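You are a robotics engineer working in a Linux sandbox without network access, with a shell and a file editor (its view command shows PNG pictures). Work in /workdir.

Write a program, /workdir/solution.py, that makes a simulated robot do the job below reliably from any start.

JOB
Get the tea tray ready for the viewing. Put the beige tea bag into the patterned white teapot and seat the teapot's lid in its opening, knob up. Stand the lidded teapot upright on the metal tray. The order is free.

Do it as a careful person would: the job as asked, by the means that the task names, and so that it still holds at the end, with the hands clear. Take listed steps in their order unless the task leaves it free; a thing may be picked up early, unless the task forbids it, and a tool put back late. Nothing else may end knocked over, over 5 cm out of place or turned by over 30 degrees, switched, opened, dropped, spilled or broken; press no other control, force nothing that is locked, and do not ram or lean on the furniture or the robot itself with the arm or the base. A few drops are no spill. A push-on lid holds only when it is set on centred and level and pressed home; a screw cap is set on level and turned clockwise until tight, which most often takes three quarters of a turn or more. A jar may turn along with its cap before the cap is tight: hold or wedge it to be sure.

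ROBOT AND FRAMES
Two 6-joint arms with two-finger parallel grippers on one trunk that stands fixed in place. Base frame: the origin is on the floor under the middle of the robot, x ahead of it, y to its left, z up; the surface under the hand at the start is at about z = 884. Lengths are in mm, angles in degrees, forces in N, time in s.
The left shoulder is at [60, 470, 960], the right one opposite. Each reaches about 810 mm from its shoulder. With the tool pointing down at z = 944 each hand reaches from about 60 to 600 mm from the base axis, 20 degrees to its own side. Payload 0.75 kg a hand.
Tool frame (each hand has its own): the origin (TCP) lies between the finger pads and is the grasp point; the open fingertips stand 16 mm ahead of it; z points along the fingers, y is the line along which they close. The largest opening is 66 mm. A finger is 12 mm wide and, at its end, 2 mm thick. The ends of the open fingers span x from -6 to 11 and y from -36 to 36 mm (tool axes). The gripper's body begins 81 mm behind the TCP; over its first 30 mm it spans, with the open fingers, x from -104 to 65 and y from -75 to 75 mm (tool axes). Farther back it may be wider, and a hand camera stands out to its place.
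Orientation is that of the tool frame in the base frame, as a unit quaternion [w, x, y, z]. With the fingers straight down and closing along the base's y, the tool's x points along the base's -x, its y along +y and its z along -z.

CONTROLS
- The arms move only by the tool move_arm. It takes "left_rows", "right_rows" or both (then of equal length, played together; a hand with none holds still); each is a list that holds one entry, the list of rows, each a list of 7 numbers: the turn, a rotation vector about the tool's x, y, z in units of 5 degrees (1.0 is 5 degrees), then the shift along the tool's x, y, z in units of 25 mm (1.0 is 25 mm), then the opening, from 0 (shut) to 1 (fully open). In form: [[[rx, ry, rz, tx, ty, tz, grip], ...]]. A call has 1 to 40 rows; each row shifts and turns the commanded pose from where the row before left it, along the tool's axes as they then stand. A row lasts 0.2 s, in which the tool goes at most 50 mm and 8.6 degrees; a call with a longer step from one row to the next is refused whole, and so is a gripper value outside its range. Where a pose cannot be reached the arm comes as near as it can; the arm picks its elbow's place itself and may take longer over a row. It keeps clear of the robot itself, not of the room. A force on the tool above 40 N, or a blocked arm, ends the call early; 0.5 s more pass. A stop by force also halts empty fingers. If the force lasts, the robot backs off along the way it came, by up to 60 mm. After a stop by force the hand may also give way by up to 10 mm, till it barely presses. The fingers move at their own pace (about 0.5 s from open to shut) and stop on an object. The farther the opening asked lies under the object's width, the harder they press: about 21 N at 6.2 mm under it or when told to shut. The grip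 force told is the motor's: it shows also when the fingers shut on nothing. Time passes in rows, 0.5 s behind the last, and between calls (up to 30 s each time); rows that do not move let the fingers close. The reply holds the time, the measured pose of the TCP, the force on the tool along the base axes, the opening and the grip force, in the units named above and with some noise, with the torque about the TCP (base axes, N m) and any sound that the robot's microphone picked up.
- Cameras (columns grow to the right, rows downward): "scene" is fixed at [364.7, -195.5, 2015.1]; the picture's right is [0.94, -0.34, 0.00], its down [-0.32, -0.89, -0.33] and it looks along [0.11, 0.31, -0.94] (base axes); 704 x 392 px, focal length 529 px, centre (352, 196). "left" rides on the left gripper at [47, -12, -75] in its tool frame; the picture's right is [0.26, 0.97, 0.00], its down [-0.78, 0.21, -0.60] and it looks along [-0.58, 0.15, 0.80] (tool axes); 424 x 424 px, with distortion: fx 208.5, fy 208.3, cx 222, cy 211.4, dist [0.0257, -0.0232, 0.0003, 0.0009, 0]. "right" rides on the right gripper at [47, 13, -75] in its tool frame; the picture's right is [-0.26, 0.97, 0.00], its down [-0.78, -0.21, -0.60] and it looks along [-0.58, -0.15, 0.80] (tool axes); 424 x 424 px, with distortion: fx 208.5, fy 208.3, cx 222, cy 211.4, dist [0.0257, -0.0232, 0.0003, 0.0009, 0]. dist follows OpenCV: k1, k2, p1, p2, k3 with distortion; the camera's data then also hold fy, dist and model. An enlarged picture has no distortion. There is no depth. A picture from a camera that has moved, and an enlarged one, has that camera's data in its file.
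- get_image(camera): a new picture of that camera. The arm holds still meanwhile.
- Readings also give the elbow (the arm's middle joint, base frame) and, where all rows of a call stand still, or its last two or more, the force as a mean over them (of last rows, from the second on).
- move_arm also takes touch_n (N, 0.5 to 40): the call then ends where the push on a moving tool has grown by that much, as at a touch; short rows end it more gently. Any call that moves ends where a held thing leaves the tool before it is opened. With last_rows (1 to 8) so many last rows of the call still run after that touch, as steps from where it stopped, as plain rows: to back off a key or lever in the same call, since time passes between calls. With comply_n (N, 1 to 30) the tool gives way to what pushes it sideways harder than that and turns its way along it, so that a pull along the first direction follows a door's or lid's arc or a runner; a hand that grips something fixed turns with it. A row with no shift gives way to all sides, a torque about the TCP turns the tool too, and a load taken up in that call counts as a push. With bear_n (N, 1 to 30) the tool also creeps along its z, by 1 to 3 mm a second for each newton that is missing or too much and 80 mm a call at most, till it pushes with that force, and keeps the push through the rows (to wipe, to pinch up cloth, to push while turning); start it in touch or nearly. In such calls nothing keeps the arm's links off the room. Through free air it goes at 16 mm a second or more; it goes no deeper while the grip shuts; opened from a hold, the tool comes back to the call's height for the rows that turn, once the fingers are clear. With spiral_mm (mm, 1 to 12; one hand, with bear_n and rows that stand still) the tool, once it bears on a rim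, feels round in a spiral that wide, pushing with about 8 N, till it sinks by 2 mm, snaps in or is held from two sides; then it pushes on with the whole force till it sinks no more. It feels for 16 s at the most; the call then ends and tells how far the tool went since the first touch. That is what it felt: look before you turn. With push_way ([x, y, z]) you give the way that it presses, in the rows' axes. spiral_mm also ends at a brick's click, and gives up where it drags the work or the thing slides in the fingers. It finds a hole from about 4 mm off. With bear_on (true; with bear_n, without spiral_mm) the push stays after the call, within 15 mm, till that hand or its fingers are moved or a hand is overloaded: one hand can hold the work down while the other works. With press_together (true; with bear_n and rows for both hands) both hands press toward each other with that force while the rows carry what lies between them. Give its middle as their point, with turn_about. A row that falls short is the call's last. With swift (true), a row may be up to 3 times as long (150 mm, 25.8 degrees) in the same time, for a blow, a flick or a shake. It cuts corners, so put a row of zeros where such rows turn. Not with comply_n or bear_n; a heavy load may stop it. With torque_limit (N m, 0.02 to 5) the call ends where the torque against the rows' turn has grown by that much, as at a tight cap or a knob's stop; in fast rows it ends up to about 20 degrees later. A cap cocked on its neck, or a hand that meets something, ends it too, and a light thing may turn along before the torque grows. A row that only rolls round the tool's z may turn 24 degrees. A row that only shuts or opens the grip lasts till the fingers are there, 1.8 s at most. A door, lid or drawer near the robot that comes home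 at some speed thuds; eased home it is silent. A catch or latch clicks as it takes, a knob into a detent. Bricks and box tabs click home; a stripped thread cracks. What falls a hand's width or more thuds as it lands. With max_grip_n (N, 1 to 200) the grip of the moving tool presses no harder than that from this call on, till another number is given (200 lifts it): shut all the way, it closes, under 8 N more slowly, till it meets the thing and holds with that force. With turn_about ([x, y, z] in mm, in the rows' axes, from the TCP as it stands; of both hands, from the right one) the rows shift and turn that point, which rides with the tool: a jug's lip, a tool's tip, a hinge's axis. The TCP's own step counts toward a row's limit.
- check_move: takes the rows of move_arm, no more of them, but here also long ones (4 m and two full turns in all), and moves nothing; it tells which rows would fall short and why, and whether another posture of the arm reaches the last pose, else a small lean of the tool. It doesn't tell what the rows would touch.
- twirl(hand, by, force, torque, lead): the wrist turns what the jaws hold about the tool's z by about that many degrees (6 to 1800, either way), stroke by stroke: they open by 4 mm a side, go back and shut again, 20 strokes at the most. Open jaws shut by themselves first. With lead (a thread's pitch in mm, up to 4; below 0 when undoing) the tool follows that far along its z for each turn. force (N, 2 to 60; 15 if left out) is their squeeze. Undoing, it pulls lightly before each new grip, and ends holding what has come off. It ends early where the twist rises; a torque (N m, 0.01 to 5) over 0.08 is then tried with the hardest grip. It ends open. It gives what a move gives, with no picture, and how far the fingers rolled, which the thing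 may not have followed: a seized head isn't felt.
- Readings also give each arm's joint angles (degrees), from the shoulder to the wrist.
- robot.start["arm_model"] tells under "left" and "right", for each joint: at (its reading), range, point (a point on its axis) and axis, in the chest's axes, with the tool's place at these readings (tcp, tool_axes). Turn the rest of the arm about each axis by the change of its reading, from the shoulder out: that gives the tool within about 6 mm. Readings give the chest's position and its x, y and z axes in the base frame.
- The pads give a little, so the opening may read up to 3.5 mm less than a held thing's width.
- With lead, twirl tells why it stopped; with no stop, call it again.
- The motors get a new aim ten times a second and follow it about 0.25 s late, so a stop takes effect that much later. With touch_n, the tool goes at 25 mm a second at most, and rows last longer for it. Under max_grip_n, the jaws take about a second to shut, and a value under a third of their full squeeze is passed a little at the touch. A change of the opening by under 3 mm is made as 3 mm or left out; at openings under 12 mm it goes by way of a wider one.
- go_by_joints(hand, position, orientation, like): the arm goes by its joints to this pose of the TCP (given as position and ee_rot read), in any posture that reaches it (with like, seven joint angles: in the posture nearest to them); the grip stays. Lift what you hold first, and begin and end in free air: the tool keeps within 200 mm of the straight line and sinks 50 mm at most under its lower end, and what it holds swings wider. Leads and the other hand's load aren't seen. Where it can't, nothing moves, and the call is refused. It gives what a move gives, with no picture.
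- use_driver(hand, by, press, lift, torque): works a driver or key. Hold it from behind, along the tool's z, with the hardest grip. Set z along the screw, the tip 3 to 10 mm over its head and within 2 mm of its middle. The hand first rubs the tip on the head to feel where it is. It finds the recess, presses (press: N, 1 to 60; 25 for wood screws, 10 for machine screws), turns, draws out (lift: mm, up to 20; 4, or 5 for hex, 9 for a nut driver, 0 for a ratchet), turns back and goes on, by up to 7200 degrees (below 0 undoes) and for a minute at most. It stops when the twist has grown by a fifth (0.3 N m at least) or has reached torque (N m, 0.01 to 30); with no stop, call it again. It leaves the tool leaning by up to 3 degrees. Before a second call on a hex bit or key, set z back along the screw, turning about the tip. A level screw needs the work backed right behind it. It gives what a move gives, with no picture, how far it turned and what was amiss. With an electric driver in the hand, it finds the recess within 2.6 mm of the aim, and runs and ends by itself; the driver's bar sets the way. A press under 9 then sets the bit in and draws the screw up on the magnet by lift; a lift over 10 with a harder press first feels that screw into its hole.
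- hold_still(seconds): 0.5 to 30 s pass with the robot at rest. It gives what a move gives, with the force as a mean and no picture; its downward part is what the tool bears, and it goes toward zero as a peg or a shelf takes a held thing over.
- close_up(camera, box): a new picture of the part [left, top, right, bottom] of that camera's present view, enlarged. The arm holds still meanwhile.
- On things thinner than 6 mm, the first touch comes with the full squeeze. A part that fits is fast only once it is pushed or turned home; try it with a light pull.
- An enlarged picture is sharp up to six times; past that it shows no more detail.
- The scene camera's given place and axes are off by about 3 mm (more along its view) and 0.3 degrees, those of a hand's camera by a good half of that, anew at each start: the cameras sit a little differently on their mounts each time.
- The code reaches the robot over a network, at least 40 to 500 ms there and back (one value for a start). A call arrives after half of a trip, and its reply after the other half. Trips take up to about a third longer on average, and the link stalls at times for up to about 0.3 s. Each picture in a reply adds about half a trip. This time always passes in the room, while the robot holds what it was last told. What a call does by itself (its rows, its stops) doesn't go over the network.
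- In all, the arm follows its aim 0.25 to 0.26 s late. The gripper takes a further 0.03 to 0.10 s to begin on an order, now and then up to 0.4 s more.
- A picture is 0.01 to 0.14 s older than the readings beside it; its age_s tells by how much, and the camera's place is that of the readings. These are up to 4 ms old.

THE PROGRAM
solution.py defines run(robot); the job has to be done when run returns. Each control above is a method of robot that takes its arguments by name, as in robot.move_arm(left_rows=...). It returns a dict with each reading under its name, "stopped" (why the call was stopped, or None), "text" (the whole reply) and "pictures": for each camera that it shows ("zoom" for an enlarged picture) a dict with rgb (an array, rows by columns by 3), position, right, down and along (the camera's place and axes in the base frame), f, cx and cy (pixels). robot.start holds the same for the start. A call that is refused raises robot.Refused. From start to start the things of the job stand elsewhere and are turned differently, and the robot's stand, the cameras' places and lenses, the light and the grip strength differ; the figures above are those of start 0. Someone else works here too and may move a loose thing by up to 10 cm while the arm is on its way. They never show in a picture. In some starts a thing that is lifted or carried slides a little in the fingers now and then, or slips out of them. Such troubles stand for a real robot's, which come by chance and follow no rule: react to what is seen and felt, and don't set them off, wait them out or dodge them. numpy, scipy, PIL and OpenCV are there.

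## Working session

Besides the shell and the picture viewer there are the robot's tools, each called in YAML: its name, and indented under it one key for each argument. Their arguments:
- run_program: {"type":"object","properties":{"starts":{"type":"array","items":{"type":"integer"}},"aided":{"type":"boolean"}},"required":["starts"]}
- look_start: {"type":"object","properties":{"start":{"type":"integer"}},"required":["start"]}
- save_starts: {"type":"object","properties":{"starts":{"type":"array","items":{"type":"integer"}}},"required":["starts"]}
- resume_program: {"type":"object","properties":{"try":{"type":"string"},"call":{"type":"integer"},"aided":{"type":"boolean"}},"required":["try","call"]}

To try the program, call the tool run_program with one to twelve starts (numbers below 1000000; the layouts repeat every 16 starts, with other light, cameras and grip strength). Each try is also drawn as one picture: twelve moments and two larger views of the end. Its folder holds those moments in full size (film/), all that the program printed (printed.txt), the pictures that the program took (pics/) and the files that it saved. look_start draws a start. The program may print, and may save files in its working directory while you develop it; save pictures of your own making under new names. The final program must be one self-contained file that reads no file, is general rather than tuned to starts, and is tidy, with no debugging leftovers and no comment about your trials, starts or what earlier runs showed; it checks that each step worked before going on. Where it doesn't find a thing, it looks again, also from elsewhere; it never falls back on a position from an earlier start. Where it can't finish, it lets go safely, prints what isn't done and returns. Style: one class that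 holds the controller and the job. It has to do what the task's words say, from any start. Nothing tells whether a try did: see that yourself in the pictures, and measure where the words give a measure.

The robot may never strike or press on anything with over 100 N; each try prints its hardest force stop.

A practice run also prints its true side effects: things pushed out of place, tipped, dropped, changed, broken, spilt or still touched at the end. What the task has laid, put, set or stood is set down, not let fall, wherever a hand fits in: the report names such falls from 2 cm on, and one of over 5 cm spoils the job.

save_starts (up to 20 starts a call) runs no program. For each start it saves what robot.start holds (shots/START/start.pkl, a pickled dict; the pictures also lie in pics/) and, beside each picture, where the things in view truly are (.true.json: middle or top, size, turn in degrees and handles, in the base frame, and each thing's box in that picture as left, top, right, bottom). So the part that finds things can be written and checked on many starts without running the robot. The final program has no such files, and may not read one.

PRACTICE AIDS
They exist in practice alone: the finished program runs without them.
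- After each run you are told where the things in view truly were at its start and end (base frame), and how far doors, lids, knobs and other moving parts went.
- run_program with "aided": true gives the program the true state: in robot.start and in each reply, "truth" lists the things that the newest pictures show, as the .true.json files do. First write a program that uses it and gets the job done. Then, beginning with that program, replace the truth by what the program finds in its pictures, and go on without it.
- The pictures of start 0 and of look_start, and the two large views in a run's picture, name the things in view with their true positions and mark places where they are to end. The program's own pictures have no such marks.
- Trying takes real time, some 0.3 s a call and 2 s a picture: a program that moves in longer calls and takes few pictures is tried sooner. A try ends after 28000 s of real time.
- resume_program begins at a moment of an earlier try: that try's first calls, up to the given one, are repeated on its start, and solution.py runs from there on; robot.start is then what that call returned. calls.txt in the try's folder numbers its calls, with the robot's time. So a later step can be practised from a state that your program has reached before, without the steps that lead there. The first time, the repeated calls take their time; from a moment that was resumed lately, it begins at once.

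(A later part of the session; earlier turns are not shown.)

```bash
cd /workdir; cat job.py
```

```text
    # ---- choosing poses

    def obstacles(self, *names):
        """The cups and the named things as upright columns of (place, radius, top)."""
        columns = list(self.tray.columns)
        if "pot" in names:
            columns += [(self.pot.at + along * self.way(self.pot.yaw), radius, self.pot.at[2] + top)
                        for along, radius, top in POT_COLUMNS + ((0, 25, 121),) * self.pot.lidded]
        if "lid" in names and self.lid and not self.pot.lidded:
            columns.append((self.lid.at, 35, self.lid.at[2] + 32))
        return columns

    @staticmethod
    def squeeze(room):
        """The cost of having only so much room."""
        return np.where(room > 7, 0.2 * np.maximum(30 - room, 0) ** 2, NEVER)

    def strain(self, hand, p, R):
        """The cost of poses near the joints' limits; a nearly straight elbow turns friction into false force."""
        error = self.belief[self.slot[hand]]
        q = self.inverse(hand, p - error[8:11], R) - error[:6]
        leeway = self.leeway(q)
        cost = 3 * np.maximum(12 - leeway, 0) + 0.15 * np.maximum(58 - q[..., 2], 0) ** 2
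        return np.where((leeway > 3) & (q[..., 2] > 36), cost, NEVER)

    def crowding(self, p, R, width, columns):
        """The cost of the hand coming near the columns, or its body near the counter."""
        fingers = [[3 + x * (5 + 0.33 * back), y * (width / 2 + 3 + 0.42 * back), 16 - back]
                   for back in (0, 22, 44, 66, 88) for x in (-1, 1) for y in (-1, 1)]
        points = p[..., None, :] + np.vstack([HAND_BODY, fingers]) @ R.swapaxes(-1, -2)
        room = points[..., :len(HAND_BODY), 2].min(axis=-1) - COUNTER_Z
        for at, radius, top in columns:
            gap = np.maximum(np.linalg.norm((points - at)[..., :2], axis=-1) - radius, points[..., 2] - top)
            room = np.minimum(room, gap.min(axis=-1))
        return 0.5 * np.maximum(25 - room, 0) ** 2

    def stances(self, hand, tips, backs, columns, width=40, most=45, roll=0, ahead=0.0):
        """Attitudes by heading and lean, and the cost of each for fingertips that stand so far back from the tips."""
        aside, lean = np.arange(-90, 91, 7.5)[:, None], np.arange(0, most + 1, 3)
        R = self.attitude(self.heading(tips[0] - self.shoulder(hand)) + aside, lean, roll)
        cost = lean + 0.4 * np.abs(aside)
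        for p in (tip - R @ (FINGERTIP + [-ahead, 0, back]) for tip in tips for back in backs):
            cost = cost + 4 * self.strain(hand, p, R) + self.crowding(p, R, width, columns)
        return cost, R

    def cheapest(self, cost, choices, what):
        self.require(cost.min() < NEVER, f"{what} is out of reach")
        return choices[np.unravel_index(cost.argmin(), cost.shape)]

    # ---- getting about

    def overhead(self, hand, p, R):
        """The pose raised to the height for free travel, and drawn in if that is out of reach."""
        p = np.r_[p[:2], max(p[2], CLEAR_Z)]
        inward = self.way(self.heading(self.shoulder(hand) - p))
        for _ in range(20):
            if self.joints_for(hand, p, R)[2] > 45:
                break
            p = p + 10 * inward
        return p

    def rise(self, hand):
        p, R = self.true_pose(hand)
        if p[2] < CLEAR_Z - 25:
            self.line(hand, self.overhead(hand, p, R), R, 30)

    def travel(self, hand, p, R):
        """Goes over everything to a pose in free air."""
        self.rise(hand)
        top = self.overhead(hand, p, R)
        self.swing(hand, top, R)
        if np.linalg.norm(top - p) > 1:
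            self.line(hand, p, R, 25)

    def back_off(self, hand, distance, step=15.0):
        p, R = self.true_pose(hand)
        self.line(hand, p - distance * R[:, 2], R, step)

    def park(self, *hands):
        for hand in hands:
            heading = 60 if hand == "left" else 0
            place = self.shoulder(hand) + 240 * self.way(heading) + 210 * UP
            if np.linalg.norm(self.true_pose(hand)[0] - place) > 60:
                self.travel(hand, place, self.attitude(heading))

    def look_at(self, hand, point, back, roll=0, ahead=0.0):
        """Points the fingertips at a point from so far back, or the camera from farther off if need be."""
        for ahead, back in [ahead, back] + np.arange(0, 130, 12)[:, None] * [2, 1]:
            cost, R = self.stances(hand, [point], [back], self.obstacles("pot", "lid"), 66, 42, roll, ahead)
            if cost.min() < 90:
                break
        R = self.cheapest(cost, R, "a place to look from")
        self.travel(hand, point - R @ (FINGERTIP + [-ahead, 0, back]), R)

    # ---- finding things

    def lookouts(self, by_hand):
        """Ever more thorough looks: each is a camera, with the middle and the reach of what it is to search."""
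        yield "scene", WORK_MIDDLE, 540
        for x, y in ((-110, 270), (-110, -270), (-110, 0), (170, 200), (170, -200)):
            yield "scene", WORK_MIDDLE + [x, y, 0], 250
        for hand, heading in (("left", 0), ("left", -30), ("left", -60), ("right", 60), ("right", 30)) * by_hand:
            self.park(*(other for other in SIDES if other != hand))
            below = np.r_[(self.shoulder(hand) + 320 * self.way(heading))[:2], COUNTER_Z]
            self.travel(hand, below + 245 * UP, self.attitude(heading))
            yield hand, below, 260

    def find(self, last, seek, measure, size, by_hand=True):
        """Looks for a thing where it last was, then everywhere; each likely place gets an enlarged picture."""
        found = last and measure(self.view("scene", last.at, size), last.at)
        for camera, middle, reach in () if found else self.lookouts(by_hand):
            places = [at for _, at in seek(self.view(camera, middle, reach), middle, reach)
                      if all(np.linalg.norm(at - wrong) > 30 for wrong in self.mistaken)]
            for at in places[:4]:
                found = measure(self.view(camera, at, size), at)
                if found:
                    found.by_hand = camera in SIDES
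                    self.park(*SIDES)
                    return found
        if not found:
            self.mistaken = []
        return found

    def require_there(self, there, thing, name):
        """Notes a place where a hand's close look does not bear out the find, to pass it over next time."""
        if not there:
            self.mistaken.append(thing.at)
        self.require(there, f"{name} is not where it was seen")

    def survey(self):
        self.park(*SIDES)
        tray = self.find(self.tray, self.seek_tray, self.measure_tray, 250)
        self.require(tray, "the tray is not to be seen")
        self.tray = tray
        pot = self.find(self.pot, self.seek_pot, self.measure_pot, 200)
        self.require(pot, "the teapot is not to be seen")
        self.pot = pot
        self.learn_from_scene("pot", pot.at, 30 if getattr(pot, "by_hand", False) else 2.5 if pot.lidded else 1.2)
        self.lid_seated = self.lid_seated and pot.shut
        self.ground += [pot.at, tray.at]

    def see_pot(self, hand, *reaches):
        """Looks for the pot from where the hand is, and takes in what that tells of pot and arm; None if not seen."""
        view = self.close_up(hand)
        if self.opening[hand] == 1 and not self.mount[hand].shift.any():
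            self.find_mount(view)
        shape, least = (LIDDED_POT, 0.3) if self.pot.lidded else (OPEN_POT, 0.42 if self.load else 0.7)
        for tries, reach in enumerate(reaches):
            fit = self.pinpoint(view, shape, self.pot.at, reach)
            if fit.share > 0.48 and fit.score > least + 0.1 * tries and not self.at_a_cup(fit.at):
                spread = [2, 2, 2, 3, 3] if self.pot.lidded else np.array([0.7, 0.7, 0.9, 0.7, 0.7]) / fit.share
                at = self.learn_from_hand(view, "pot", fit, self.floor_under(self.pot.at), spread)
                if at is not None:
                    self.pot.at = at
                    return view
        return None

    def calibrate(self, hand):
        """Learns how the arm and its camera truly stand from looks at the pot, which has to stay put meanwhile."""
        before, at, seen = (self.belief, self.doubt), self.pot.at, 0
        try:
            for back, roll in ((95, 0), (60, 45), (50, -30), (85, -15), (75, 20)):
                if seen < 3:
                    self.look_at(hand, self.pot.at + POT_HEIGHT * UP, back, roll)
                    seen += bool(self.see_pot(hand, 45))
            self.survey()
            self.require(np.linalg.norm(self.pot.at - at) < 8, "the teapot was moved")
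        except RuntimeError:
            self.belief, self.doubt = before
            raise
        self.calibrated.add(hand)

    def choose_hand(self, taking, placing):
        """The hand that best takes a thing and places it; failing that, one that can pass it on over the counter."""
        direct = min(SIDES, key=lambda hand: np.min(taking[hand] + placing[hand]))
        hand = direct if np.min(taking[direct] + placing[direct]) < 900 else min(SIDES, key=lambda hand: np.min(taking[hand]))
        if hand not in self.calibrated:
            self.calibrate(hand)
        return hand

    # ---- the tea bag

    def bag_stances(self, hand):
        cost, R = self.stances(hand, [self.bag.at + 3 * UP], (0, 70), self.obstacles("pot", "lid"), 56, 27)
        askew = (self.heading(R[..., 1]) - self.bag.yaw + 45) % 90 - 45
        return cost + 0.06 * askew**2, R

    def mouth_stances(self, hand):
        return self.stances(hand, [self.pot.at + POT_HEIGHT * UP], (-25, 30, 100), self.obstacles(), most=36)

    def holds_bag(self, hand):
        view = self.close_up(hand)
        p, R = view.pose
        ground = np.median(self.yellowness(view.rgb[view.grey > np.percentile(view.grey, 70)]))
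        return np.percentile(self.yellow_at(view, p + R @ FINGERTIP, 16), 97) > ground + 0.11

    def bag_shows_inside(self):
        hand = min(self.calibrated, key=lambda hand: self.mouth_stances(hand)[0].min())
        self.park(*(other for other in SIDES if other != hand))
        for back, ahead in ((50, -12), (50, -42), (75, -25)):
            self.look_at(hand, self.pot.at + POT_HEIGHT * UP, back, ahead=ahead)
            view = self.see_pot(hand, 21, 110)
            if view:
                plain, yellowest = np.percentile(self.yellow_at(view, self.pot.at + POT_HEIGHT * UP, 25), [15, 98])
                if yellowest > plain + 0.13:
                    return True
        return False

    def pick_up_bag(self, hand):
        for back, move in ((85, self.travel), (45, self.line)):
            R = self.cheapest(*self.bag_stances(hand), "the tea bag")
            move(hand, self.bag.at - back * R[:, 2], R)
            view = self.close_up(hand)
            seen = [self.measure_bag(view, at) for _, at in self.seek_bag(view, self.bag.at, 15)[:2]]
            self.require_there(any(seen), self.bag, "the tea bag")
            self.bag = next(filter(None, seen))
        R = self.cheapest(*self.bag_stances(hand), "the tea bag")
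        self.grip(hand, 56)
        p = self.bag.at - R @ FINGERTIP
        self.settle(hand, p + 28 * UP, R, 2.5, 15)
        self.line(hand, p + 12 * UP, R, 6)
        self.require(self.touch_down(hand, p[2]), "the fingers do not meet the counter")
        self.grip(hand, 0)
        self.load = SimpleNamespace(name="bag", hand=hand, base=FINGERTIP, level=self.attitude(0, 30))
        self.back_off(hand, 45)
        self.require(self.holds_bag(hand), "the tea bag is not in the fingers")

    def put_bag_in(self):
        bag = self.find(self.bag, self.seek_bag, self.measure_bag, 70, not self.bag_let_in)
        if not bag and self.bag_let_in:
            self.bag_in = True
            return
        self.require(bag, "the tea bag is not to be seen")
        self.bag, self.bag_let_in = bag, False
        self.ground.append(bag.at)
        hand = self.choose_hand(*({hand: stances(hand)[0].min() for hand in SIDES}
                                  for stances in (self.bag_stances, self.mouth_stances)))
        self.pick_up_bag(hand)
        for _ in range(4):
            R, at = self.cheapest(*self.mouth_stances(hand), "the teapot"), self.pot.at
            self.travel(hand, at + POT_HEIGHT * UP - 105 * R[:, 2], R)
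            self.require(self.see_pot(hand, 21, 110), "the teapot is not where it was seen")
            if np.linalg.norm(self.pot.at - at) < 25:
                self.line(hand, self.pot.at + POT_HEIGHT * UP - 55 * R[:, 2], R)
                self.require(self.see_pot(hand, 21, 110), "the teapot is not where it was seen")
                if np.linalg.norm(self.pot.at - at) < 25:
                    break
        self.require(self.holds_bag(hand), "the tea bag has slipped out")
        mouth, deep = self.pot.at + POT_HEIGHT * UP - R @ FINGERTIP, 30 * R[2, 2] ** 2
        self.settle(hand, mouth - 16 * R[:, 2], R, 1.5, 15)
        for depth, width in ((deep, 22), (deep / 2, 36)):
            self.line(hand, mouth + depth * R[:, 2], R, 8)
            self.grip(hand, width)
        self.load, self.bag_let_in = None, True
        self.back_off(hand, 65)
        self.rise(hand)
        self.grip(hand, 66)
        self.bag_in = self.bag_shows_inside()

    # ---- the lid

    def knob_stances(self, hand):
        columns = self.obstacles() if self.pot.lidded else self.obstacles("pot")
        return self.stances(hand, [self.lid.at + (KNOB_HEIGHT - 6) * UP], (0, 75), columns, 36)

    def seat_stances(self, hand):
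        knob = self.pot.at + (LID_SEAT + KNOB_HEIGHT - 6) * UP
        return self.stances(hand, [knob, knob + 45 * UP], (0, 40), self.obstacles(), 36)

    def holds_lid(self, hand):
        return 10 < self.reading[hand + "_grip_width"] < 18

    def pick_up_lid(self, hand):
        cost, R = self.knob_stances(hand)
        onward = np.minimum(self.seat_stances(hand)[0].min(axis=0), 900 + 2 * np.abs(3 * np.arange(cost.shape[1]) - 33))
        R, floor = self.cheapest(cost + onward, R, "the lid"), self.lid.at[2]
        for back, move in ((80, self.travel), (40, self.line)):
            move(hand, self.lid.at + KNOB_HEIGHT * UP - back * R[:, 2], R)
            view = self.close_up(hand)
            fit = self.pinpoint(view, LID, self.lid.at, 30 if back == 80 else 10)
            self.require_there(fit.score > (0.15 if self.pot.lidded else 0.27), self.lid, "the lid")
            if self.pot.lidded:
                self.lid.at = fit.at + KNOB_HEIGHT * (fit.lean[:, 2] - UP)
            elif fit.share > 0.5 or back == 80:
                at = self.learn_from_hand(view, "lid", fit, floor, np.array([0.6, 0.6, 1, 2, 2]) / fit.share**2)
                self.require(at is not None, "the lid does not lie as it should")
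                self.lid.at = at
        self.grip(hand, 36)
        self.settle(hand, self.lid.at + KNOB_HEIGHT * UP - R @ PAD, R, 0.7, 10)
        self.grip(hand, 0)
        self.require(self.holds_lid(hand), "the lid's knob is not in the fingers")
        p, R = self.true_pose(hand)
< truncated lines 294-319 >
...ttice(4, 1.0).reshape(-1, 3)
        return self.agreement(view, self.grain(view, 1.0), self.pot.at + points, outward, shifts).max() > 0.17

    def lid_sits_level(self, hand):
        """Whether the lid shows on the pot, and with no gap beside it from either of two places."""
        views = []
        for ahead in (0, -30):
            self.look_at(hand, self.pot.at + (LID_SEAT + KNOB_HEIGHT) * UP, 32, ahead=ahead)
            views.append(self.view(hand, self.pot.at + POT_HEIGHT * UP, 85))
        there = max(self.pinpoint(view, LID, self.pot.at + LID_SEAT * UP, 8).score for view in views) > 0.25
        return there and not any(self.lid_gapes(view, self.pot.at) for view in views)

    def put_lid_on(self):
        if self.pot.lidded:
            self.lid = SimpleNamespace(at=self.pot.at + LID_SEAT * UP)
        else:
            lid = self.find(self.lid, self.seek_lid, self.measure_lid, 70)
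            self.require(lid, "the lid is not to be seen")
            self.lid = lid
            self.ground.append(lid.at)
            self.learn_from_scene("lid", lid.at, 30 if getattr(lid, "by_hand", False) else 3)
        hand = self.choose_hand(*({hand: stances(hand)[0].min(axis=0) for hand in SIDES}
                                  for stances in (self.knob_stances, self.seat_stances)))
        self.pick_up_lid(hand)
        p, R = self.true_pose(hand)
        self.line(hand, np.r_[p[:2], self.pot.at[2] + LID_SEAT + 35 - (R @ self.load.base)[2]], R)
        steady = 0
        for height, aside in ((32, 62), (22, 58), (26, 66), (40, 64), (22, 60), (30, 62)):
            seat, R = self.pot.at + LID_SEAT * UP, self.level_at(hand, self.pot.at)
            beside = seat + R @ ([0, -SIDES[hand] * aside, height / R[2, 2]] - self.load.base)
            self.require(self.strain(hand, beside, R) < NEVER, "the teapot is out of reach")
            self.line(hand, beside, R)
            self.require(self.holds_lid(hand), "the lid has slipped out")
            view = self.see_pot(hand, 21, 110)
            moved = np.linalg.norm(self.pot.at + LID_SEAT * UP - seat)
            if view:
                self.see_held_lid(view)
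                steady = steady + 1 if moved < 20 else 0
                if steady >= 2 and moved < 3:
                    break
        self.require(steady >= 2, "the teapot is not where it was seen")
        R = self.level_at(hand, self.pot.at)
        seat = self.pot.at + LID_SEAT * UP - R @ self.load.base
        self.line(hand, seat + 20 * UP, R)
        self.settle(hand, seat + 12 * UP, R, 0.8, 8)
        for height in (8, 4, 1):
            self.line(hand, seat + height * UP, R, 4)
        self.require(self.pot_shows_under_lid(hand) or self.touch_down(hand, seat[2], 8), "the teapot is not under the lid")
        self.grip(hand, 36)
        self.load, self.pot.lidded = None, True
        self.back_off(hand, 45)
        self.grip(hand, 66)
        self.lid_seated = self.lid_sits_level(hand)

    # ---- the pot

    def hold_pose(self, hold, at, yaw):
        R = self.attitude(yaw + hold.side + 180, hold.lean, hold.roll)
        return at + hold.out * self.way(yaw + hold.side) + hold.up * UP - R @ FINGERTIP, R

    def inset(self, at):
        """How far the pot's foot is within the tray's flat."""
        return -self.beyond_tray(at).max(axis=-1) - POT_FOOT

    def room(self, at, yaw):
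        """How far the held pot stays from the cups and from the tray when its foot is at these places."""
        cups = rim = np.inf
        for along, across, radius, underside in HELD_COLUMNS:
            column = at + self.about_z(yaw) @ [along, across, underside]
            for centre, size, top in self.tray.columns:
                gap = np.linalg.norm((column - centre)[..., :2], axis=-1) - radius - size
                cups = np.minimum(cups, np.where(column[..., 2] < top + 22, gap, np.inf))
            if underside < TRAY_RIM + 6:
                rim = np.minimum(rim, np.linalg.norm(np.maximum(self.beyond_tray(column) - 15, 0), axis=-1) - radius)
        return cups, rim

    def taking_cost(self, hand, hold, at, yaw):
        p, R = self.hold_pose(hold, at, yaw)
        back = p - 45 * R[..., 2]
        return 4 * sum(self.strain(hand, q, R) for q in (p, back, back + 50 * UP))

    @staticmethod
    def flood(ends, toll, steps):
        """The least cost from each node of a lattice to an end."""
        cost = np.minimum(ends + toll, NEVER)
        while True:
            better = np.minimum(cost, toll + grey_erosion(cost, structure=-steps, mode="wrap"))
            if np.array_equal(better, cost):
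                return cost
            cost = better

    def plan_pot(self):
        """The next move of the pot: onto the tray or, where that is awkward, to a better stand on the counter."""
        x, y, _ = self.pot.at
        low_end, high_end = np.min(self.ground, axis=0), np.max(self.ground, axis=0)
        xs = x + 15 * np.arange(-int((x - low_end[0]) / 15 + 0.5) - 1, (high_end[0] + 150 - x) / 15)
        ys = y + 15 * np.arange(-int((y - low_end[1] + 220) / 15), (high_end[1] + 220 - y) / 15)
        yaw = self.pot.yaw + 10.0 * np.arange(36)
        at = np.stack(np.meshgrid(xs, ys, [COUNTER_Z], indexing="ij"), axis=-1)
        here = np.abs(xs - x).argmin(), np.abs(ys - y).argmin(), 0
        fence = np.pad(np.zeros((len(xs) - 2, len(ys) - 2, 1)), [(1, 1), (1, 1), (0, 0)], constant_values=NEVER)
        steps = 15 * np.linalg.norm(np.indices((3, 3, 3)) - 1, axis=0)
        passing, standing = (self.room(at + lift * UP, yaw)[0] + 0 * fence for lift in (LOW_LIFT, TRAY_FLOOR))
        plans, onward = [], NEVER
        for hand in SIDES:
            low, high = (self.strain(hand, *self.hold_pose(BRACED, at + lift * UP, yaw)) for lift in (LOW_LIFT, HIGH_LIFT))
            over = high + 150 < low + self.squeeze(passing)
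            toll = fence + np.where(over, high + 150, low + self.squeeze(passing))
            cost = self.flood(6 * (self.squeeze(standing) + self.squeeze(self.inset(at)) + low), toll, steps)
            total = cost + self.taking_cost(hand, BRACED, at, yaw) + 600 * (hand not in self.calibrated)
            onward = np.minimum(onward, total)
            plans.append((total[here], hand, BRACED, cost, toll, np.where(over, HIGH_LIFT, LOW_LIFT)))
        if min(plan[0] for plan in plans) > 2500:
            clear = np.minimum(standing, self.room(at, yaw)[1] + 10)
            tight = self.squeeze(np.maximum(clear, 8 * (clear >= clear[here] - 2)))
            stands = onward + 6 * self.squeeze(clear) + NEVER * ((at[..., 1] < low_end[1]) | (at[..., 1] > high_end[1]))
            for hand in SIDES:
                for hold in (BRACED, *PINCHES):
                    taking = self.taking_cost(hand, hold, self.pot.at, self.pot.yaw)
                    if taking < NEVER:
                        lift = 22.0 * (hold is BRACED)
                        toll = fence + tight + 20 + self.strain(hand, *self.hold_pose(hold, at + lift * UP, yaw))
                        cost = self.flood(stands, toll, steps)
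                        extra = 700 + 500 * (hold is not BRACED) + 500 * (hold.side > 0) + 600 * (hand not in self.calibrated)
                        plans.append((cost[here] + taking + extra, hand, hold, cost, toll, np.full(cost.shape, lift)))
        total, hand, hold, cost, toll, lifts = min(plans, key=lambda plan: plan[0])
        self.require(total < NEVER, "there is no way to bring the teapot onto the tray")
        nodes, moves = [np.array(here)], np.indices((3, 3, 3)).reshape(3, -1).T - 1
        while True:
            around = nodes[-1] + moves
            index = around[:, 0], around[:, 1], around[:, 2] % 36
            rest = np.where(steps.ravel() > 0, cost[index] + steps.ravel(), np.inf)
            if rest.min() + toll[index][13] > cost[index][13] + 1e-6:
                break
            nodes.append(around[rest.argmin()])
        i, j, k = np.array(nodes).T
        way = np.c_[xs[i], ys[j], COUNTER_Z + maximum_filter1d(lifts[i, j, k % 36], 3), self.pot.yaw + 10.0 * k]
        return SimpleNamespace(hand=hand, hold=hold, way=way, cost=total)

    def spout_is_gone(self):
        """Whether the scene camera has a free view of where the spout's mouth should be, and it is not there."""
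        spot = self.pot.at - SPOUT_OUT * self.way(self.pot.yaw)
        view = self.view("scene", spot, 100)
        return not self.spout_holes(view, spot, 20) and self.is_white(view, spot + POT_HEIGHT * UP)

    def tray_has_moved(self):
        view = self.view("scene", self.tray.at, 330)
        there = self.match_tray(view, self.tray.at, 10, 5.0, [self.tray.yaw])[0]
        return self.match_tray(view, self.tray.at, 110, 5.0, [self.tray.yaw])[0] > there + 0.08

    def holds_pot(self, hand):
        return 3 < self.reading[hand + "_grip_width"] < 28

    def take_hold_of_pot(self, hand, hold):
        p, R = self.hold_pose(hold, self.pot.at, self.pot.yaw)
        self.travel(hand, p - 45 * R[:, 2] + 50 * UP, R)
        self.see_pot(hand, 21)
        p, R = self.hold_pose(hold, self.pot.at, self.pot.yaw)
        self.require(not self.spout_is_gone(), "the teapot was moved")
        self.line(hand, p - 45 * R[:, 2], R)
        self.grip(hand, 44)
        self.require(not self.spout_is_gone(), "the teapot was moved")
        self.settle(hand, p + 9 * self.way(self.pot.yaw + hold.side), R, 1.5, 10)
        self.line(hand, p, R, 4)
        self.grip(hand, 0)
        self.require(self.holds_pot(hand), "the teapot is not in the fingers")
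        self.load = SimpleNamespace(name="pot", hand=hand, hold=hold, way=[])

    def carry_pot(self, way):
        """Takes the held pot along a way of (x, y, z, heading), with its corners rounded."""
        hand, hold = self.load.hand, self.load.hold
        way = gaussian_filter1d(np.pad(np.repeat(way, 2, axis=0), [(4, 6), (0, 0)], "edge"), 1.6, axis=0, mode="nearest")
        self.settle(hand, *self.hold_pose(hold, way[0, :3], way[0, 3]), 3 if hold is BRACED else 10, 8)
        for part in np.array_split(way, math.ceil(len(way) / 24)):
            self.require(self.holds_pot(hand), "the teapot has slipped out")
            self.follow(hand, [self.joints_for(hand, *self.hold_pose(hold, node[:3], node[3])) for node in part])
            self.load.way += list(part[::2])
        self.settle(hand, *self.hold_pose(hold, way[-1, :3], way[-1, 3]), 3 if hold is BRACED else 10, 8)

    def set_pot_down(self, node):
        hand, hold = self.load.hand, self.load.hold
        self.pot.at, self.pot.yaw = np.r_[node[:2], self.floor_under(node)], node[3]
        if hold is BRACED:
            p, R = self.hold_pose(hold, self.pot.at, self.pot.yaw)
            self.line(hand, p + 14 * UP, R, 5)
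            self.require(self.touch_down(hand, p[2]), "nothing bears the teapot")
        self.grip(hand, 36)
        self.load = None
        self.back_off(hand, 60, 12)
        self.grip(hand, 66)

    def move_pot(self):
        plan = self.plan_pot()
        if plan.hand not in self.calibrated:
            self.calibrate(plan.hand)
        self.take_hold_of_pot(plan.hand, plan.hold)
        plan.way[0, :2] = self.pot.at[:2]
        self.carry_pot(plan.way)
        self.require(self.holds_pot(plan.hand), "the teapot has slipped out")
        self.require(not self.tray_has_moved(), "the tray was moved")
        self.set_pot_down(plan.way[-1])

    # ---- the whole job

    def lay_down_load(self):
        """Lays the bag or the lid on a free part of the counter, as near to the other hand as may be."""
        hand, base = self.load.hand, self.load.base
        low_end, high_end = np.min(self.ground, axis=0), np.max(self.ground, axis=0)
        places = np.stack(np.meshgrid(np.arange(low_end[0], high_end[0], 10), np.arange(low_end[1] - 60, high_end[1], 10),
                                      [COUNTER_Z]), axis=-1).reshape(-1, 3)
        R, other = self.level_at(hand, places), self.shoulder(hand) * [1, -1, 1]
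        room = self.beyond_tray(places).max(axis=-1) - 15
        for at, radius, _ in self.obstacles("pot", "lid" if self.load.name == "bag" else None):
            room = np.minimum(room, np.linalg.norm((places - at)[:, :2], axis=-1) - radius)
        cost = (self.squeeze(room - 45) + 4 * self.strain(hand, places - R @ base, R)
                + self.crowding(places - R @ base, R, 56, self.obstacles("pot")) + np.linalg.norm(places - other, axis=-1))
        place, R = (self.cheapest(cost, choices, "a free place") for choices in (places, R))
        self.travel(hand, place + 18 * UP - R @ base, R)
        self.touch_down(hand, (place - R @ base)[2])

    def let_go(self):
        """Sets down whatever is still held, and clears both hands."""
        load = self.load
        if load and load.name == "pot" and self.holds_pot(load.hand) and load.way:
            way = np.array(load.way[::-1])
            self.carry_pot(way)
            self.set_pot_down(way[-1])
        elif load and load.name == "pot" and self.holds_pot(load.hand):
            self.touch_down(load.hand, self.hold_pose(load.hold, self.pot.at, self.pot.yaw)[0][2])
        elif load and load.name != "pot":
            self.back_off(load.hand, 30)
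            if (self.holds_lid if load.name == "lid" else self.holds_bag)(load.hand):
                self.lay_down_load()
        self.load = None
        for hand in SIDES:
            if self.opening[hand] < 1 or self.true_pose(hand)[0][2] < CLEAR_Z - 60:
                self.grip(hand, max(36, 66 * self.opening[hand]))
                self.back_off(hand, 50)
                self.grip(hand, 66)
        self.park(*SIDES)

    def steps_left(self):
        on_tray = self.pot and self.inset(self.pot.at) > -4
        return [(step, name) for done, step, name in
                ((self.bag_in, self.put_bag_in, "put the tea bag into the teapot"),
                 (self.lid_seated, self.put_lid_on, "seat the lid on the teapot"),
                 (on_tray, self.move_pot, "stand the teapot on the tray")) if not done]

    def work(self):
        troubles = (RuntimeError, self.robot.Refused)
        for _ in range(16):
            try:
                self.let_go()
                self.survey()
                if not self.steps_left():
                    print("Done: the lidded teapot stands on the tray with the tea bag in it.")
                    return
                for hand in SIDES:
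                    near = np.linalg.norm(self.pot.at - self.shoulder(hand)) < 760
                    if near and hand not in self.calibrated and not self.pot.lidded:
                        self.calibrate(hand)
                step, name = self.steps_left()[0]
                print("Next:", name)
                step()
            except troubles as trouble:
                print("Trouble:", trouble)
        try:
            self.let_go()
        except troubles as trouble:
            print("Trouble:", trouble)
        print("Not done:", "; ".join(name for _, name in self.steps_left()) or "the last check")
```

```bash
cd /workdir; sed -n 290,322p job.py; cat dev.py; cat main.py; cat build.sh; cat tmp/sm.py; cat tmp/rep.py; cat tmp/v.py
```

```text
        self.settle(hand, self.lid.at + KNOB_HEIGHT * UP - R @ PAD, R, 0.7, 10)
        self.grip(hand, 0)
        self.require(self.holds_lid(hand), "the lid's knob is not in the fingers")
        p, R = self.true_pose(hand)
        self.load = SimpleNamespace(name="lid", hand=hand, base=PAD - KNOB_HEIGHT * R[2], level=R)
        self.pot.lidded = False
        self.line(hand, p + 20 * UP, R, 8)

    def see_held_lid(self, view):
        """Finds how the lid now hangs in the fingers."""
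        p, R = view.pose
        lean = R @ self.load.level.T
        knob = p + R @ self.load.base + KNOB_HEIGHT * lean[:, 2]
        leans = [self.turn(swung * R[:, 1]) @ lean for swung in (0, -8, 8, -16, 16)]
        fit = max((self.fit(view, LID, knob - KNOB_HEIGHT * lean[:, 2], lean, 0.2, 0.1, (10, 5, 2, 2)) for lean in leans),
                  key=lambda fit: fit.share)
        if fit.share > 0.33:
            self.load.base = R.T @ (fit.at - p)
            if fit.lean[:, 2] @ lean[:, 2] < math.cos(math.radians(3)):
                self.load.level = fit.lean.T @ R

    def level_at(self, hand, places):
        """The attitudes, facing away from the shoulder, in which the load is level at these places."""
        facing = self.heading(self.load.level[:, 1]) - 90
        return self.about_z(self.heading(places - self.shoulder(hand)) - facing) @ self.load.level

    def pot_shows_under_lid(self, hand):
        view = self.close_up(hand)
        points, outward = self.outline(view, POT_BODY, self.pot.at)
        shifts = self.lattice(4, 1.0).reshape(-1, 3)
        return self.agreement(view, self.grain(view, 1.0), self.pot.at + points, outward, shifts).max() > 0.17

    def lid_sits_level(self, hand):

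import pickle,traceback,time
np.set_printoptions(precision=1,suppress=True,linewidth=200)
import builtins
SAID=[]
def print(*a): SAID.append(' '.join(map(str,a)))
class Dev(TeaTray):
    def __init__(s,robot):
        s.log=[('start',robot.start)]; s.T={}; s.stack=[]; s.notes=[]; s.fits=[]
        s.eat(robot.start)
        super().__init__(robot)
    def eat(s,o):
        for t in o.get('truth',[]) or []:
            if t['name']!='teacup': s.T.setdefault(t['name'],{}).update(t)
    def call(s,control,**a):
        o=super().call(control,**a); s.eat(o)
        s.log.append(('pic' if o.get('pictures') else 'move',dict(o,tag='/'.join(s.stack[-2:]),cam=a.get('camera'),args=a,belief=s.belief.copy(),shift={h:m.shift for h,m in s.mount.items()},T=pickle.loads(pickle.dumps(s.T)))))
        if o.get('stopped'): s.note('   STOP',o['stopped'][11:75],'q2',[round(s.joints(h)[2]) for h in SIDES])
        return o
    def note(s,*a): s.notes.append(' '.join(str(x) for x in ('#%d'%(len(s.log)-1),)+a).replace('. ',' ').replace('.]',']'))
    def save(s):
        pickle.dump(s.log,open('log.pkl','wb')); open('notes.txt','w').write('\n'.join(s.notes)+'\n')
    def require(s,c,t):
        if not c: s.note('!!',t)
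        TeaTray.require(c,t)
    def tr(s):
        if 'teapot' not in s.T: return ''
        b,p,l=s.T.get('tea bag',{}),s.T['teapot'],s.T.get('teapot lid',{})
        return 'T bag %s pot %s %s t%s lid %s t%s'%tuple(np.array(x) for x in(b.get('centre'),p['centre'],p['yaw'],p['tilt'],l.get('centre'),l.get('tilt')))
    def pinpoint(s,*a):
        f=super().pinpoint(*a); s.fits.append(f); return f
    def fs(s): f=s.fits[-1]; return '%.2f/%.2f t%.0f'%(f.score,f.share,np.degrees(np.arccos(min(f.lean[2,2],1))))
    def touch_down(s,h,d,*a):
        z=s.true_pose(h)[0][2]; n=len(s.log); r=super().touch_down(h,d,*a)
        s.note('touch',r,'sunk %.1f n %d'%(z-s.true_pose(h)[0][2],len(s.log)-n),'over %.1f'%(s.true_pose(h)[0][2]-d),'fz %.0f'%s.reading[h+'_force'][2],'q2 %.0f'%s.joints(h)[2]); return r
    def learn(s,*a):
        r=super().learn(*a)
        if s.surprise>20: s.note('surprise',a[0],round(s.surprise))
        return r
def wrap(name,show):
    base=getattr(Dev,name)
    def f(s,*a,**k):
        s.stack.append(name); at=s.pot.at.copy() if s.pot else None
        try: r=base(s,*a,**k)
        finally: s.stack.pop()
        t=show(s,a,r,at)
        if t is not None: s.note(name,t)
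        return r
    setattr(Dev,name,f)
W=lambda s,h:'w%.1f f%.0f q2 %.0f lean %.0f'%(s.reading[h+'_grip_width'],s.reading[h+'_grip_force'],s.joints(h)[2],np.degrees(np.arccos(-s.true_pose(h)[1][2,2])))
def carried(s,a,r,at):
    s.close_up(s.load.hand,[0,0,424,424]); return W(s,s.load.hand)+' '+s.tr()
for n,sh in dict(
  survey=lambda s,a,r,at:'pot %s %.0f lidded %d (%s) tray %s %.0f cols %d inset %.0f %s'%(s.pot.at,s.pot.yaw,s.pot.lidded+s.pot.shut,s.fs(),s.tray.at[:2],s.tray.yaw,len(s.tray.columns),s.inset(s.pot.at),s.tr()),
  find=lambda s,a,r,at:None if a[1].__name__ in('seek_tray','seek_pot') and r and not getattr(r,'by_hand',0) else '%s %s %s'%(a[1].__name__,r and r.at,getattr(r,'by_hand','')),
  measure_lid=lambda s,a,r,at:s.fs(),
  measure_pot=lambda s,a,r,at:None if r else 'NONE '+(s.fs() if s.fits else ''),
  see_pot=lambda s,a,r,at:'%s %s %s d%s'%(a[0][0],bool(r),s.fs(),s.pot.at-at),
  calibrate=lambda s,a,r,at:'%s %s'%(a[0],s.mount[a[0]].shift),
  pick_up_bag=lambda s,a,r,at:a[0]+' '+W(s,a[0]),
  holds_bag=lambda s,a,r,at:None if r else 'False',
  bag_shows_inside=lambda s,a,r,at:'%s %s'%(r,s.tr()),
  pick_up_lid=lambda s,a,r,at:a[0]+' '+W(s,a[0])+' '+s.fs()+' %s'%s.lid.at,
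  see_held_lid=lambda s,a,r,at:'%s'%(s.load.level@(s.load.base-PAD)+28*UP),
  pot_shows_under_lid=lambda s,a,r,at:'%s %s'%(r,W(s,a[0])),
  lid_sits_level=lambda s,a,r,at:'%s %s'%(r,s.fs()),
  plan_pot=lambda s,a,r,at:'%s side %d lean %d cost %d %s -> %s n%d maxlift %.0f'%(r.hand,r.hold.side,r.hold.lean,r.cost,r.way[0].round(),r.way[-1].round(),len(r.way),r.way[:,2].max()-885),
  take_hold_of_pot=lambda s,a,r,at:W(s,a[0]),
  carry_pot=carried,
  set_pot_down=lambda s,a,r,at:None, lay_down_load=lambda s,a,r,at:'done', spout_is_gone=lambda s,a,r,at:r or None, tray_has_moved=lambda s,a,r,at:r or None,
  ).items(): wrap(n,sh)
def run(robot):
    s=Dev(robot)
    try: s.work()
    except Exception: s.note(traceback.format_exc()); builtins.print('CRASH',traceback.format_exc()[-250:])
    finally: s.notes+=['#0 said '+x for x in SAID if 'stopped' in x]; s.save(); builtins.print(SAID[-1][:8],sum(x.startswith('Trouble') for x in SAID),'troubles')


def run(robot):
    TeaTray(robot).work()
if [ "$1" = final ]; then cat core.py sight.py things.py job.py main.py > solution.py; else cat core.py sight.py things.py job.py dev.py > solution.py; fi
python3 -c "import ast;ast.parse(open('solution.py').read())"; wc -l solution.py
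import sys,re,os,glob
pre=sys.argv[1]
for r in sorted(glob.glob(f'/workdir/runs/{pre}_*'),key=lambda r:int(r.split('start')[-1])):
    if not os.path.exists(r+'/notes.txt'): continue
    print('==',os.path.basename(r))
    last=''
    for l in open(r+'/notes.txt').read().split('\n'):
        w=l.split()
        if len(w)<2: continue
        k=w[1]
        if k=='survey': last=l; continue
        if k=='see_pot':
            d=[float(x) for x in re.search(r'd\[(.*)\]',l).group(1).split()]
            sc,sh=[float(x) for x in w[4].split('/')]
            if w[3]=='True' and max(map(abs,d))<2.5 and sh>0.55: continue
        if k in('calibrate',): continue
        if k=='find' and 'None' not in l and 'True' not in l: continue
        if k=='measure_lid' and float(w[2].split('/')[0])>0.5: continue
        if k=='see_held_lid':
            d=[float(x) for x in re.search(r'\[(.*)\]',l).group(1).split()]
            if max(map(abs,d))<2.5: continue
        if k=='bag_shows_inside' and w[2]=='True': continue
        if k=='pot_shows_under_lid' and w[2]=='True': continue
        if k=='lid_sits_level' and w[2]=='True': continue
        if k=='touch' and w[2]=='True' and abs(float(w[8]))<5: continue
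        if k=='pick_up_bag': continue
        if k=='pick_up_lid' and float(w[9].split('/')[1])>.55: continue
        if k=='take_hold_of_pot' and 5<float(w[2][1:])<7.5: continue
        if k=='plan_pot': l=re.sub(r'lean|cost|maxlift|side','',l)
        if k=='carry_pot' and max(int(x) for x in re.findall(r' t(\d+)',l)or[0])<4: continue
        if k=='carry_pot': l=re.sub(r'T bag \[.*?\]','',l)
        print(re.sub(r' +',' ',l)[:170])
    print(re.sub(r' +',' ',last)[:200])
def rep(f,a,b,n=1):
    f='/workdir/'+f; s=open(f).read(); assert s.count(a)>=1,(f,a); assert n!=1 or s.count(a)==1,(f,a,s.count(a)); open(f,'w').write(s.replace(a,b))
def between(f,a,b,new):
    f='/workdir/'+f; s=open(f).read(); assert s.count(a)==1,(f,a,s.count(a)); i=s.index(a); j=s.index(b,i+1) if b else len(s); open(f,'w').write(s[:i]+new+s[j:])
import sys
from off import *
# usage: v.py run idx,idx,... [size] [gamma]
run=sys.argv[1]; L=pickle.load(open(f'/workdir/runs/{run}/log.pkl','rb'))
S=int(sys.argv[3]) if len(sys.argv)>3 else 330; g=float(sys.argv[4]) if len(sys.argv)>4 else 1
ims=[]
for i in sys.argv[2].split(','):
    if ':' in i:
        r,i=i.split(':'); L=pickle.load(open(f'/workdir/runs/{r}/log.pkl','rb'))
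    i=int(i)
    while L[i][0]!='pic': i-=1
    im=list(L[i][1]['pictures'].values())[0]['rgb']
    h,w=im.shape[:2]
    if w>h: im=im[:,(w-h)//2:(w+h)//2]
    im=cv2.resize((255*(im/255.)**g).astype(np.uint8),(S,S),interpolation=cv2.INTER_AREA)
    cv2.putText(im,'%d %s'%(i,L[i][1]['tag'][-22:]),(3,14),0,.45,(255,0,0),1); ims.append(im)
grid(ims,min(4,len(ims)),'/workdir/tmp/v.png')
```

```bash
cd /workdir; cat sight.py
```

```text
    # ---- pictures

    @staticmethod
    def as_view(picture, camera):
        axes = np.array([picture["right"], picture["down"], picture["along"]], float).T
        rgb = np.ascontiguousarray(picture["rgb"], np.uint8)
        return SimpleNamespace(camera=camera, eye=np.array(picture["position"], float), f=picture["f"],
                               axes=Rotation.from_matrix(axes).as_matrix(), rgb=rgb.astype(np.float32),
                               centre=np.array([picture["cx"], picture["cy"]]) - 0.5,
                               grey=cv2.cvtColor(rgb, cv2.COLOR_RGB2GRAY).astype(np.float32))

    def view(self, camera, point=None, reach=None):
        """A new picture, enlarged to show reach mm all round the point if one is given."""
        whole = self.as_view(self.robot.start["pictures"][camera], camera)
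        size = np.array(whole.grey.shape[::-1])
        box = np.r_[0, 0, size]
        if camera in SIDES:
            whole.joints = self.joints(camera)
            self.place_view(whole)
        if point is not None:
            half = size / 2 * np.clip(2 * reach * whole.f / np.linalg.norm(point - whole.eye) / size[1], 1 / 6, 1)
            middle = np.clip(self.project(whole, point), half, size - half)
            box = np.r_[middle - half, middle + half].round()
        return self.close_up(camera, box)

    def close_up(self, camera, box=HAND_VIEW):
        view = self.as_view(self.call("close_up", camera=camera, box=[int(v) for v in box])["pictures"]["zoom"], camera)
        if camera in SIDES:
            R = view.axes @ self.mount[camera].axes.T
            view.joints = self.inverse(camera, view.eye - R @ self.mount[camera].eye, R)
            self.place_view(view)
        return view

    def place_view(self, view):
        mount = self.mount[view.camera]
        view.pose = p, R = self.true_pose(view.camera, view.joints)
        view.eye, view.axes = p + R @ (mount.eye + mount.shift), R @ mount.axes

    @staticmethod
    def project(view, points):
        d = (points - view.eye) @ view.axes
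        return d[..., :2] / np.maximum(d[..., 2:], 1e-3) * view.f + view.centre

    @staticmethod
    def sample(image, pixels):
        """The image at these pixels; NaN outside of it."""
        flat = np.clip(pixels, -9, 9999).astype(np.float32).reshape(-1, pixels.shape[-2], 2)
        values = cv2.remap(image, flat[..., 0], flat[..., 1], cv2.INTER_LINEAR, borderValue=(math.nan,) * 4)
        return values.reshape(pixels.shape[:-1] + image.shape[2:])

    @staticmethod
    def lattice(reach, step):
        steps = step * np.arange(-round(reach / step), round(reach / step) + 1)
        return np.stack(np.meshgrid(steps, steps, [0.0]), axis=-1)[:, :, 0]

    # ---- outlines in pictures

    def outline(self, view, shape, at, lean=np.eye(3), gap=3.0):
        """The edges of a turned shape as the view sees them: points and outward ways, in the shape's own axes."""
        eye = lean.T @ (view.eye - at)
        rings = np.array(shape.smooth + shape.sharp)
        points, ways = [], []
        for i, (radius, height, bead) in enumerate(rings):
            count = max(int(2 * np.pi * (radius + bead) / gap), 24)
            spoke = self.way(np.arange(count) * 360 / count)
            ring = radius * spoke + height * UP
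            outward = self.unit(np.cross(np.cross(UP, spoke), eye - ring))
            ring += bead * outward
            support = np.c_[np.linalg.norm(outward[:, :2], axis=1), outward[:, 2], np.ones(count)] @ rings.T
            hiding = (rings[:, 0] > 10) & ((rings[:, 1] > height) | (i < len(shape.smooth)))
            seen = ~np.any(support[:, hiding] > support[:, [i]] + 0.15, axis=1)
            points.append(ring[seen])
            ways.append(outward[seen])
        return np.vstack(points), np.vstack(ways)

    def tray_outline(self, yaw):
        quarter = self.way(np.array([0] * 8 + [22, 45, 68] + [90] * 12))
        points = TRAY_CORNER * quarter + np.r_[TRAY_SIZE - TRAY_CORNER, 0.6 * TRAY_RIM]
        points[:8, 1] *= (np.arange(8) + 0.5) / 8
        points[11:, 0] *= (np.arange(12) + 0.5) / 12
        mirrors = np.array([[x, y, 1] for x in (-1, 1) for y in (-1, 1)])[:, None]
        return [(part * mirrors).reshape(-1, 3) @ self.about_z(yaw).T for part in (points, quarter)]

    def across(self, view, points, outward):
        """Pixels of an outline's points and their outward ways in the picture."""
        at = self.project(view, points)
        return at, self.unit(self.project(view, points + 0.1 * outward) - at)

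    @staticmethod
    def grain(view, blur, signed=False, faint=0.4):
        """The way of every brightness slope that is more than faint, as a complex number; squared unless signed."""
        grey = cv2.GaussianBlur(view.grey, (0, 0), 0.8)
        slope = (cv2.Sobel(grey, -1, 1, 0) + 1j * cv2.Sobel(grey, -1, 0, 1)) / 8
        field = (slope / np.hypot(np.abs(slope), 2 * np.median(np.abs(slope)) + faint)) ** (2 - signed)
        if view.camera in SIDES and not signed:
            field *= cv2.erode(view.grey, np.ones((5, 5))) > 0.25 * np.percentile(view.grey, 90)
        return cv2.GaussianBlur(np.dstack([field.real, field.imag]).astype(np.float32), (0, 0), max(blur, 0.3))

    def agreement(self, view, grain, points, outward, shifts=np.zeros((1, 3)), signed=False):
        """How well the grain runs along an outline, for each of its shifts: about 0 by chance, 1 at best."""
        normal = (self.across(view, points, outward)[1] @ [1, 1j]) ** (2 - signed)
        field = np.nan_to_num(self.sample(grain, self.project(view, points + shifts[:, None])))
        return (field[..., 0] @ normal.real + field[..., 1] @ normal.imag) / len(points)

    def seek(self, view, shape, near, reach, step, plane=np.eye(3)):
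        """Places for an upright shape within reach of a point, as (score, place) with the best first."""
        grain = self.grain(view, 0.4 * step * view.f / np.linalg.norm(near - view.eye), shape.signed)
        cell = self.lattice(min(7 * step, reach), step).reshape(-1, 3) @ plane.T
        found = []
        for middle in near + self.lattice(reach, 15 * step + 0.1).reshape(-1, 3) @ plane.T:
            if np.isfinite(self.sample(view.grey, self.project(view, middle + cell[:, None] + 40 * UP))).any():
                points, outward = self.outline(view, shape, middle, gap=5.0)
                score = self.agreement(view, grain, middle + points, outward, cell, shape.signed)
                found.append((score.max(), middle + cell[score.argmax()]))
        found.sort(key=lambda pair: -pair[0])
        return [(score, at) for i, (score, at) in enumerate(found[:40])
                if all(np.linalg.norm(at - other) > 30 for _, other in found[:i])]

    def edges(self, view, points, outward, reach, signed):
        """Seeks the strongest edge across each point; if signed, one that is brighter on its outer side."""
        at, normal = self.across(view, points, outward)
        along = normal[:, ::-1] * [-1, 1]
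        steps = np.arange(-reach - 2, reach + 2.01, 0.5)
        profile = np.mean([self.sample(view.grey, (at + k * along)[:, None] + steps[:, None] * normal[:, None])
                           for k in range(-2, 3)], axis=0)
        slope = np.nan_to_num(2 * gaussian_filter1d(profile, 2.0, axis=1, order=1, mode="nearest"))
        slope = slope if signed else np.abs(slope)
        best = slope[:, 4:-4].argmax(axis=1) + 4
        before, peak, after = (slope[np.arange(len(best)), best + k] for k in (-1, 0, 1))
        offset = steps[best] + 0.5 * np.clip(0.5 * (before - after) / np.minimum(before - 2 * peak + after, -1e-6), -1, 1)
        return at + offset[:, None] * normal, normal, peak, profile.min(axis=1)

    def fit_outline(self, view, outline, firmness, signed, reaches):
        """Fits outline(x) -> (points, outward ways) to the picture's edges. Gives x and the share that agrees."""
        x = np.zeros(len(firmness))
        finger = 0.25 * np.percentile(view.grey, 90) if view.camera in SIDES and not signed else -1
        for reach in reaches:
            found, normal, strength, darkest = self.edges(view, *outline(x), reach, signed)
            used = (strength > 0.6) & (darkest > finger)

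            def gaps(x):
                return np.sum((self.project(view, outline(x)[0]) - found) * normal, axis=1)

            def misfit(x):
                gap = gaps(x)[used]
                return np.r_[0.4 * np.sign(gap) * np.sqrt(np.log1p((gap / 0.4) ** 2)), x * firmness]

            x = least_squares(misfit, x, max_nfev=20).x
        return x, np.mean(used & (np.abs(gaps(x)) < 0.7))

    def fit(self, view, shape, at, lean=np.eye(3), rise=0.05, tilt=0.05, reaches=(6, 4, 2, 2)):
        """Fits a turned shape; rise and tilt hold its height and lean back. It tilts about its first sharp ring."""
        points, outward = self.outline(view, shape, at, lean, 2.0)
        pivot = shape.sharp[0][1] * UP

        def pose(x):
            R = self.turn([x[3], x[4], 0]) @ lean
            return at + x[:3] + (lean - R) @ pivot, R

        def placed(x):
            p, R = pose(x)
            return p + points @ R.T, outward @ R.T

        x, share = self.fit_outline(view, placed, np.array([1e-3, 1e-3, rise, tilt, tilt]), shape.signed, reaches)
        p, R = pose(x)
        score = self.agreement(view, self.grain(view, 0.8, shape.signed), *placed(x), signed=shape.signed)[0]
        return SimpleNamespace(at=p, lean=R, top=p + R @ pivot, share=share, score=score)

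    def pinpoint(self, view, shape, near, reach):
        """The best fit of an upright shape within reach of a point; a hand's distance from it is sought, too."""
        if view.camera == "scene":
            for span, step in ((reach, 3.0), (5, 1.0)):
                near = (self.seek(view, shape, near, span, step) or [(0, near)])[0][1]
            return self.fit(view, shape, near, rise=3.0, tilt=3.0)
        ray = self.unit(view.eye - near - shape.sharp[0][1] * UP)
        across = self.unit(np.cross(ray, view.axes[:, 1]))
        plane = np.c_[across, np.cross(ray, across), ray]
        starts = [at for nearer in np.linspace(-1, 1, 9) * min(reach, 24)
                  for _, rough in self.seek(view, shape, near + nearer * ray, reach, 3.0, plane)[:1]
                  for _, at in self.seek(view, shape, rough, 4, 1.0, plane)]
        best = max((self.fit(view, shape, at) for at in starts + [near]), key=lambda fit: fit.share + fit.score)
        return max(best, self.fit(view, shape, best.at, best.lean), key=lambda fit: fit.share + fit.score)

    def find_mount(self, view):
        """Finds how the camera truly sits on the hand from the outline of the open fingertips."""
        points, edge, outward = [], [], []
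        for side in (-1, 1):
            for back in range(2, 26, 2):
                points.append([-1.5 - 0.33 * back, side * (33 + 0.085 * back), 15.2 - back])
                edge.append([0.33, -0.085 * side, 1])
                outward.append([-1, 0, 0])
            for x in range(7):
                points.append([0.5 + x, side * 33, 15.2])
                edge.append([1, 0, 0])
                outward.append([0, 0, 1])
        mount = self.mount[view.camera]
        own = SimpleNamespace(**{**vars(view), "eye": mount.eye, "axes": mount.axes})
        across = self.unit(np.cross(edge, points - mount.eye))
        across *= np.sign(np.sum(across * outward, axis=1, keepdims=True))
        shift, share = self.fit_outline(own, lambda x: (points - x, across), np.full(3, 1e-3), True, (14, 8, 3, 3))
        if share > 0.8 and np.linalg.norm(shift) < 12:
            mount.shift = shift
            self.place_view(view)
```

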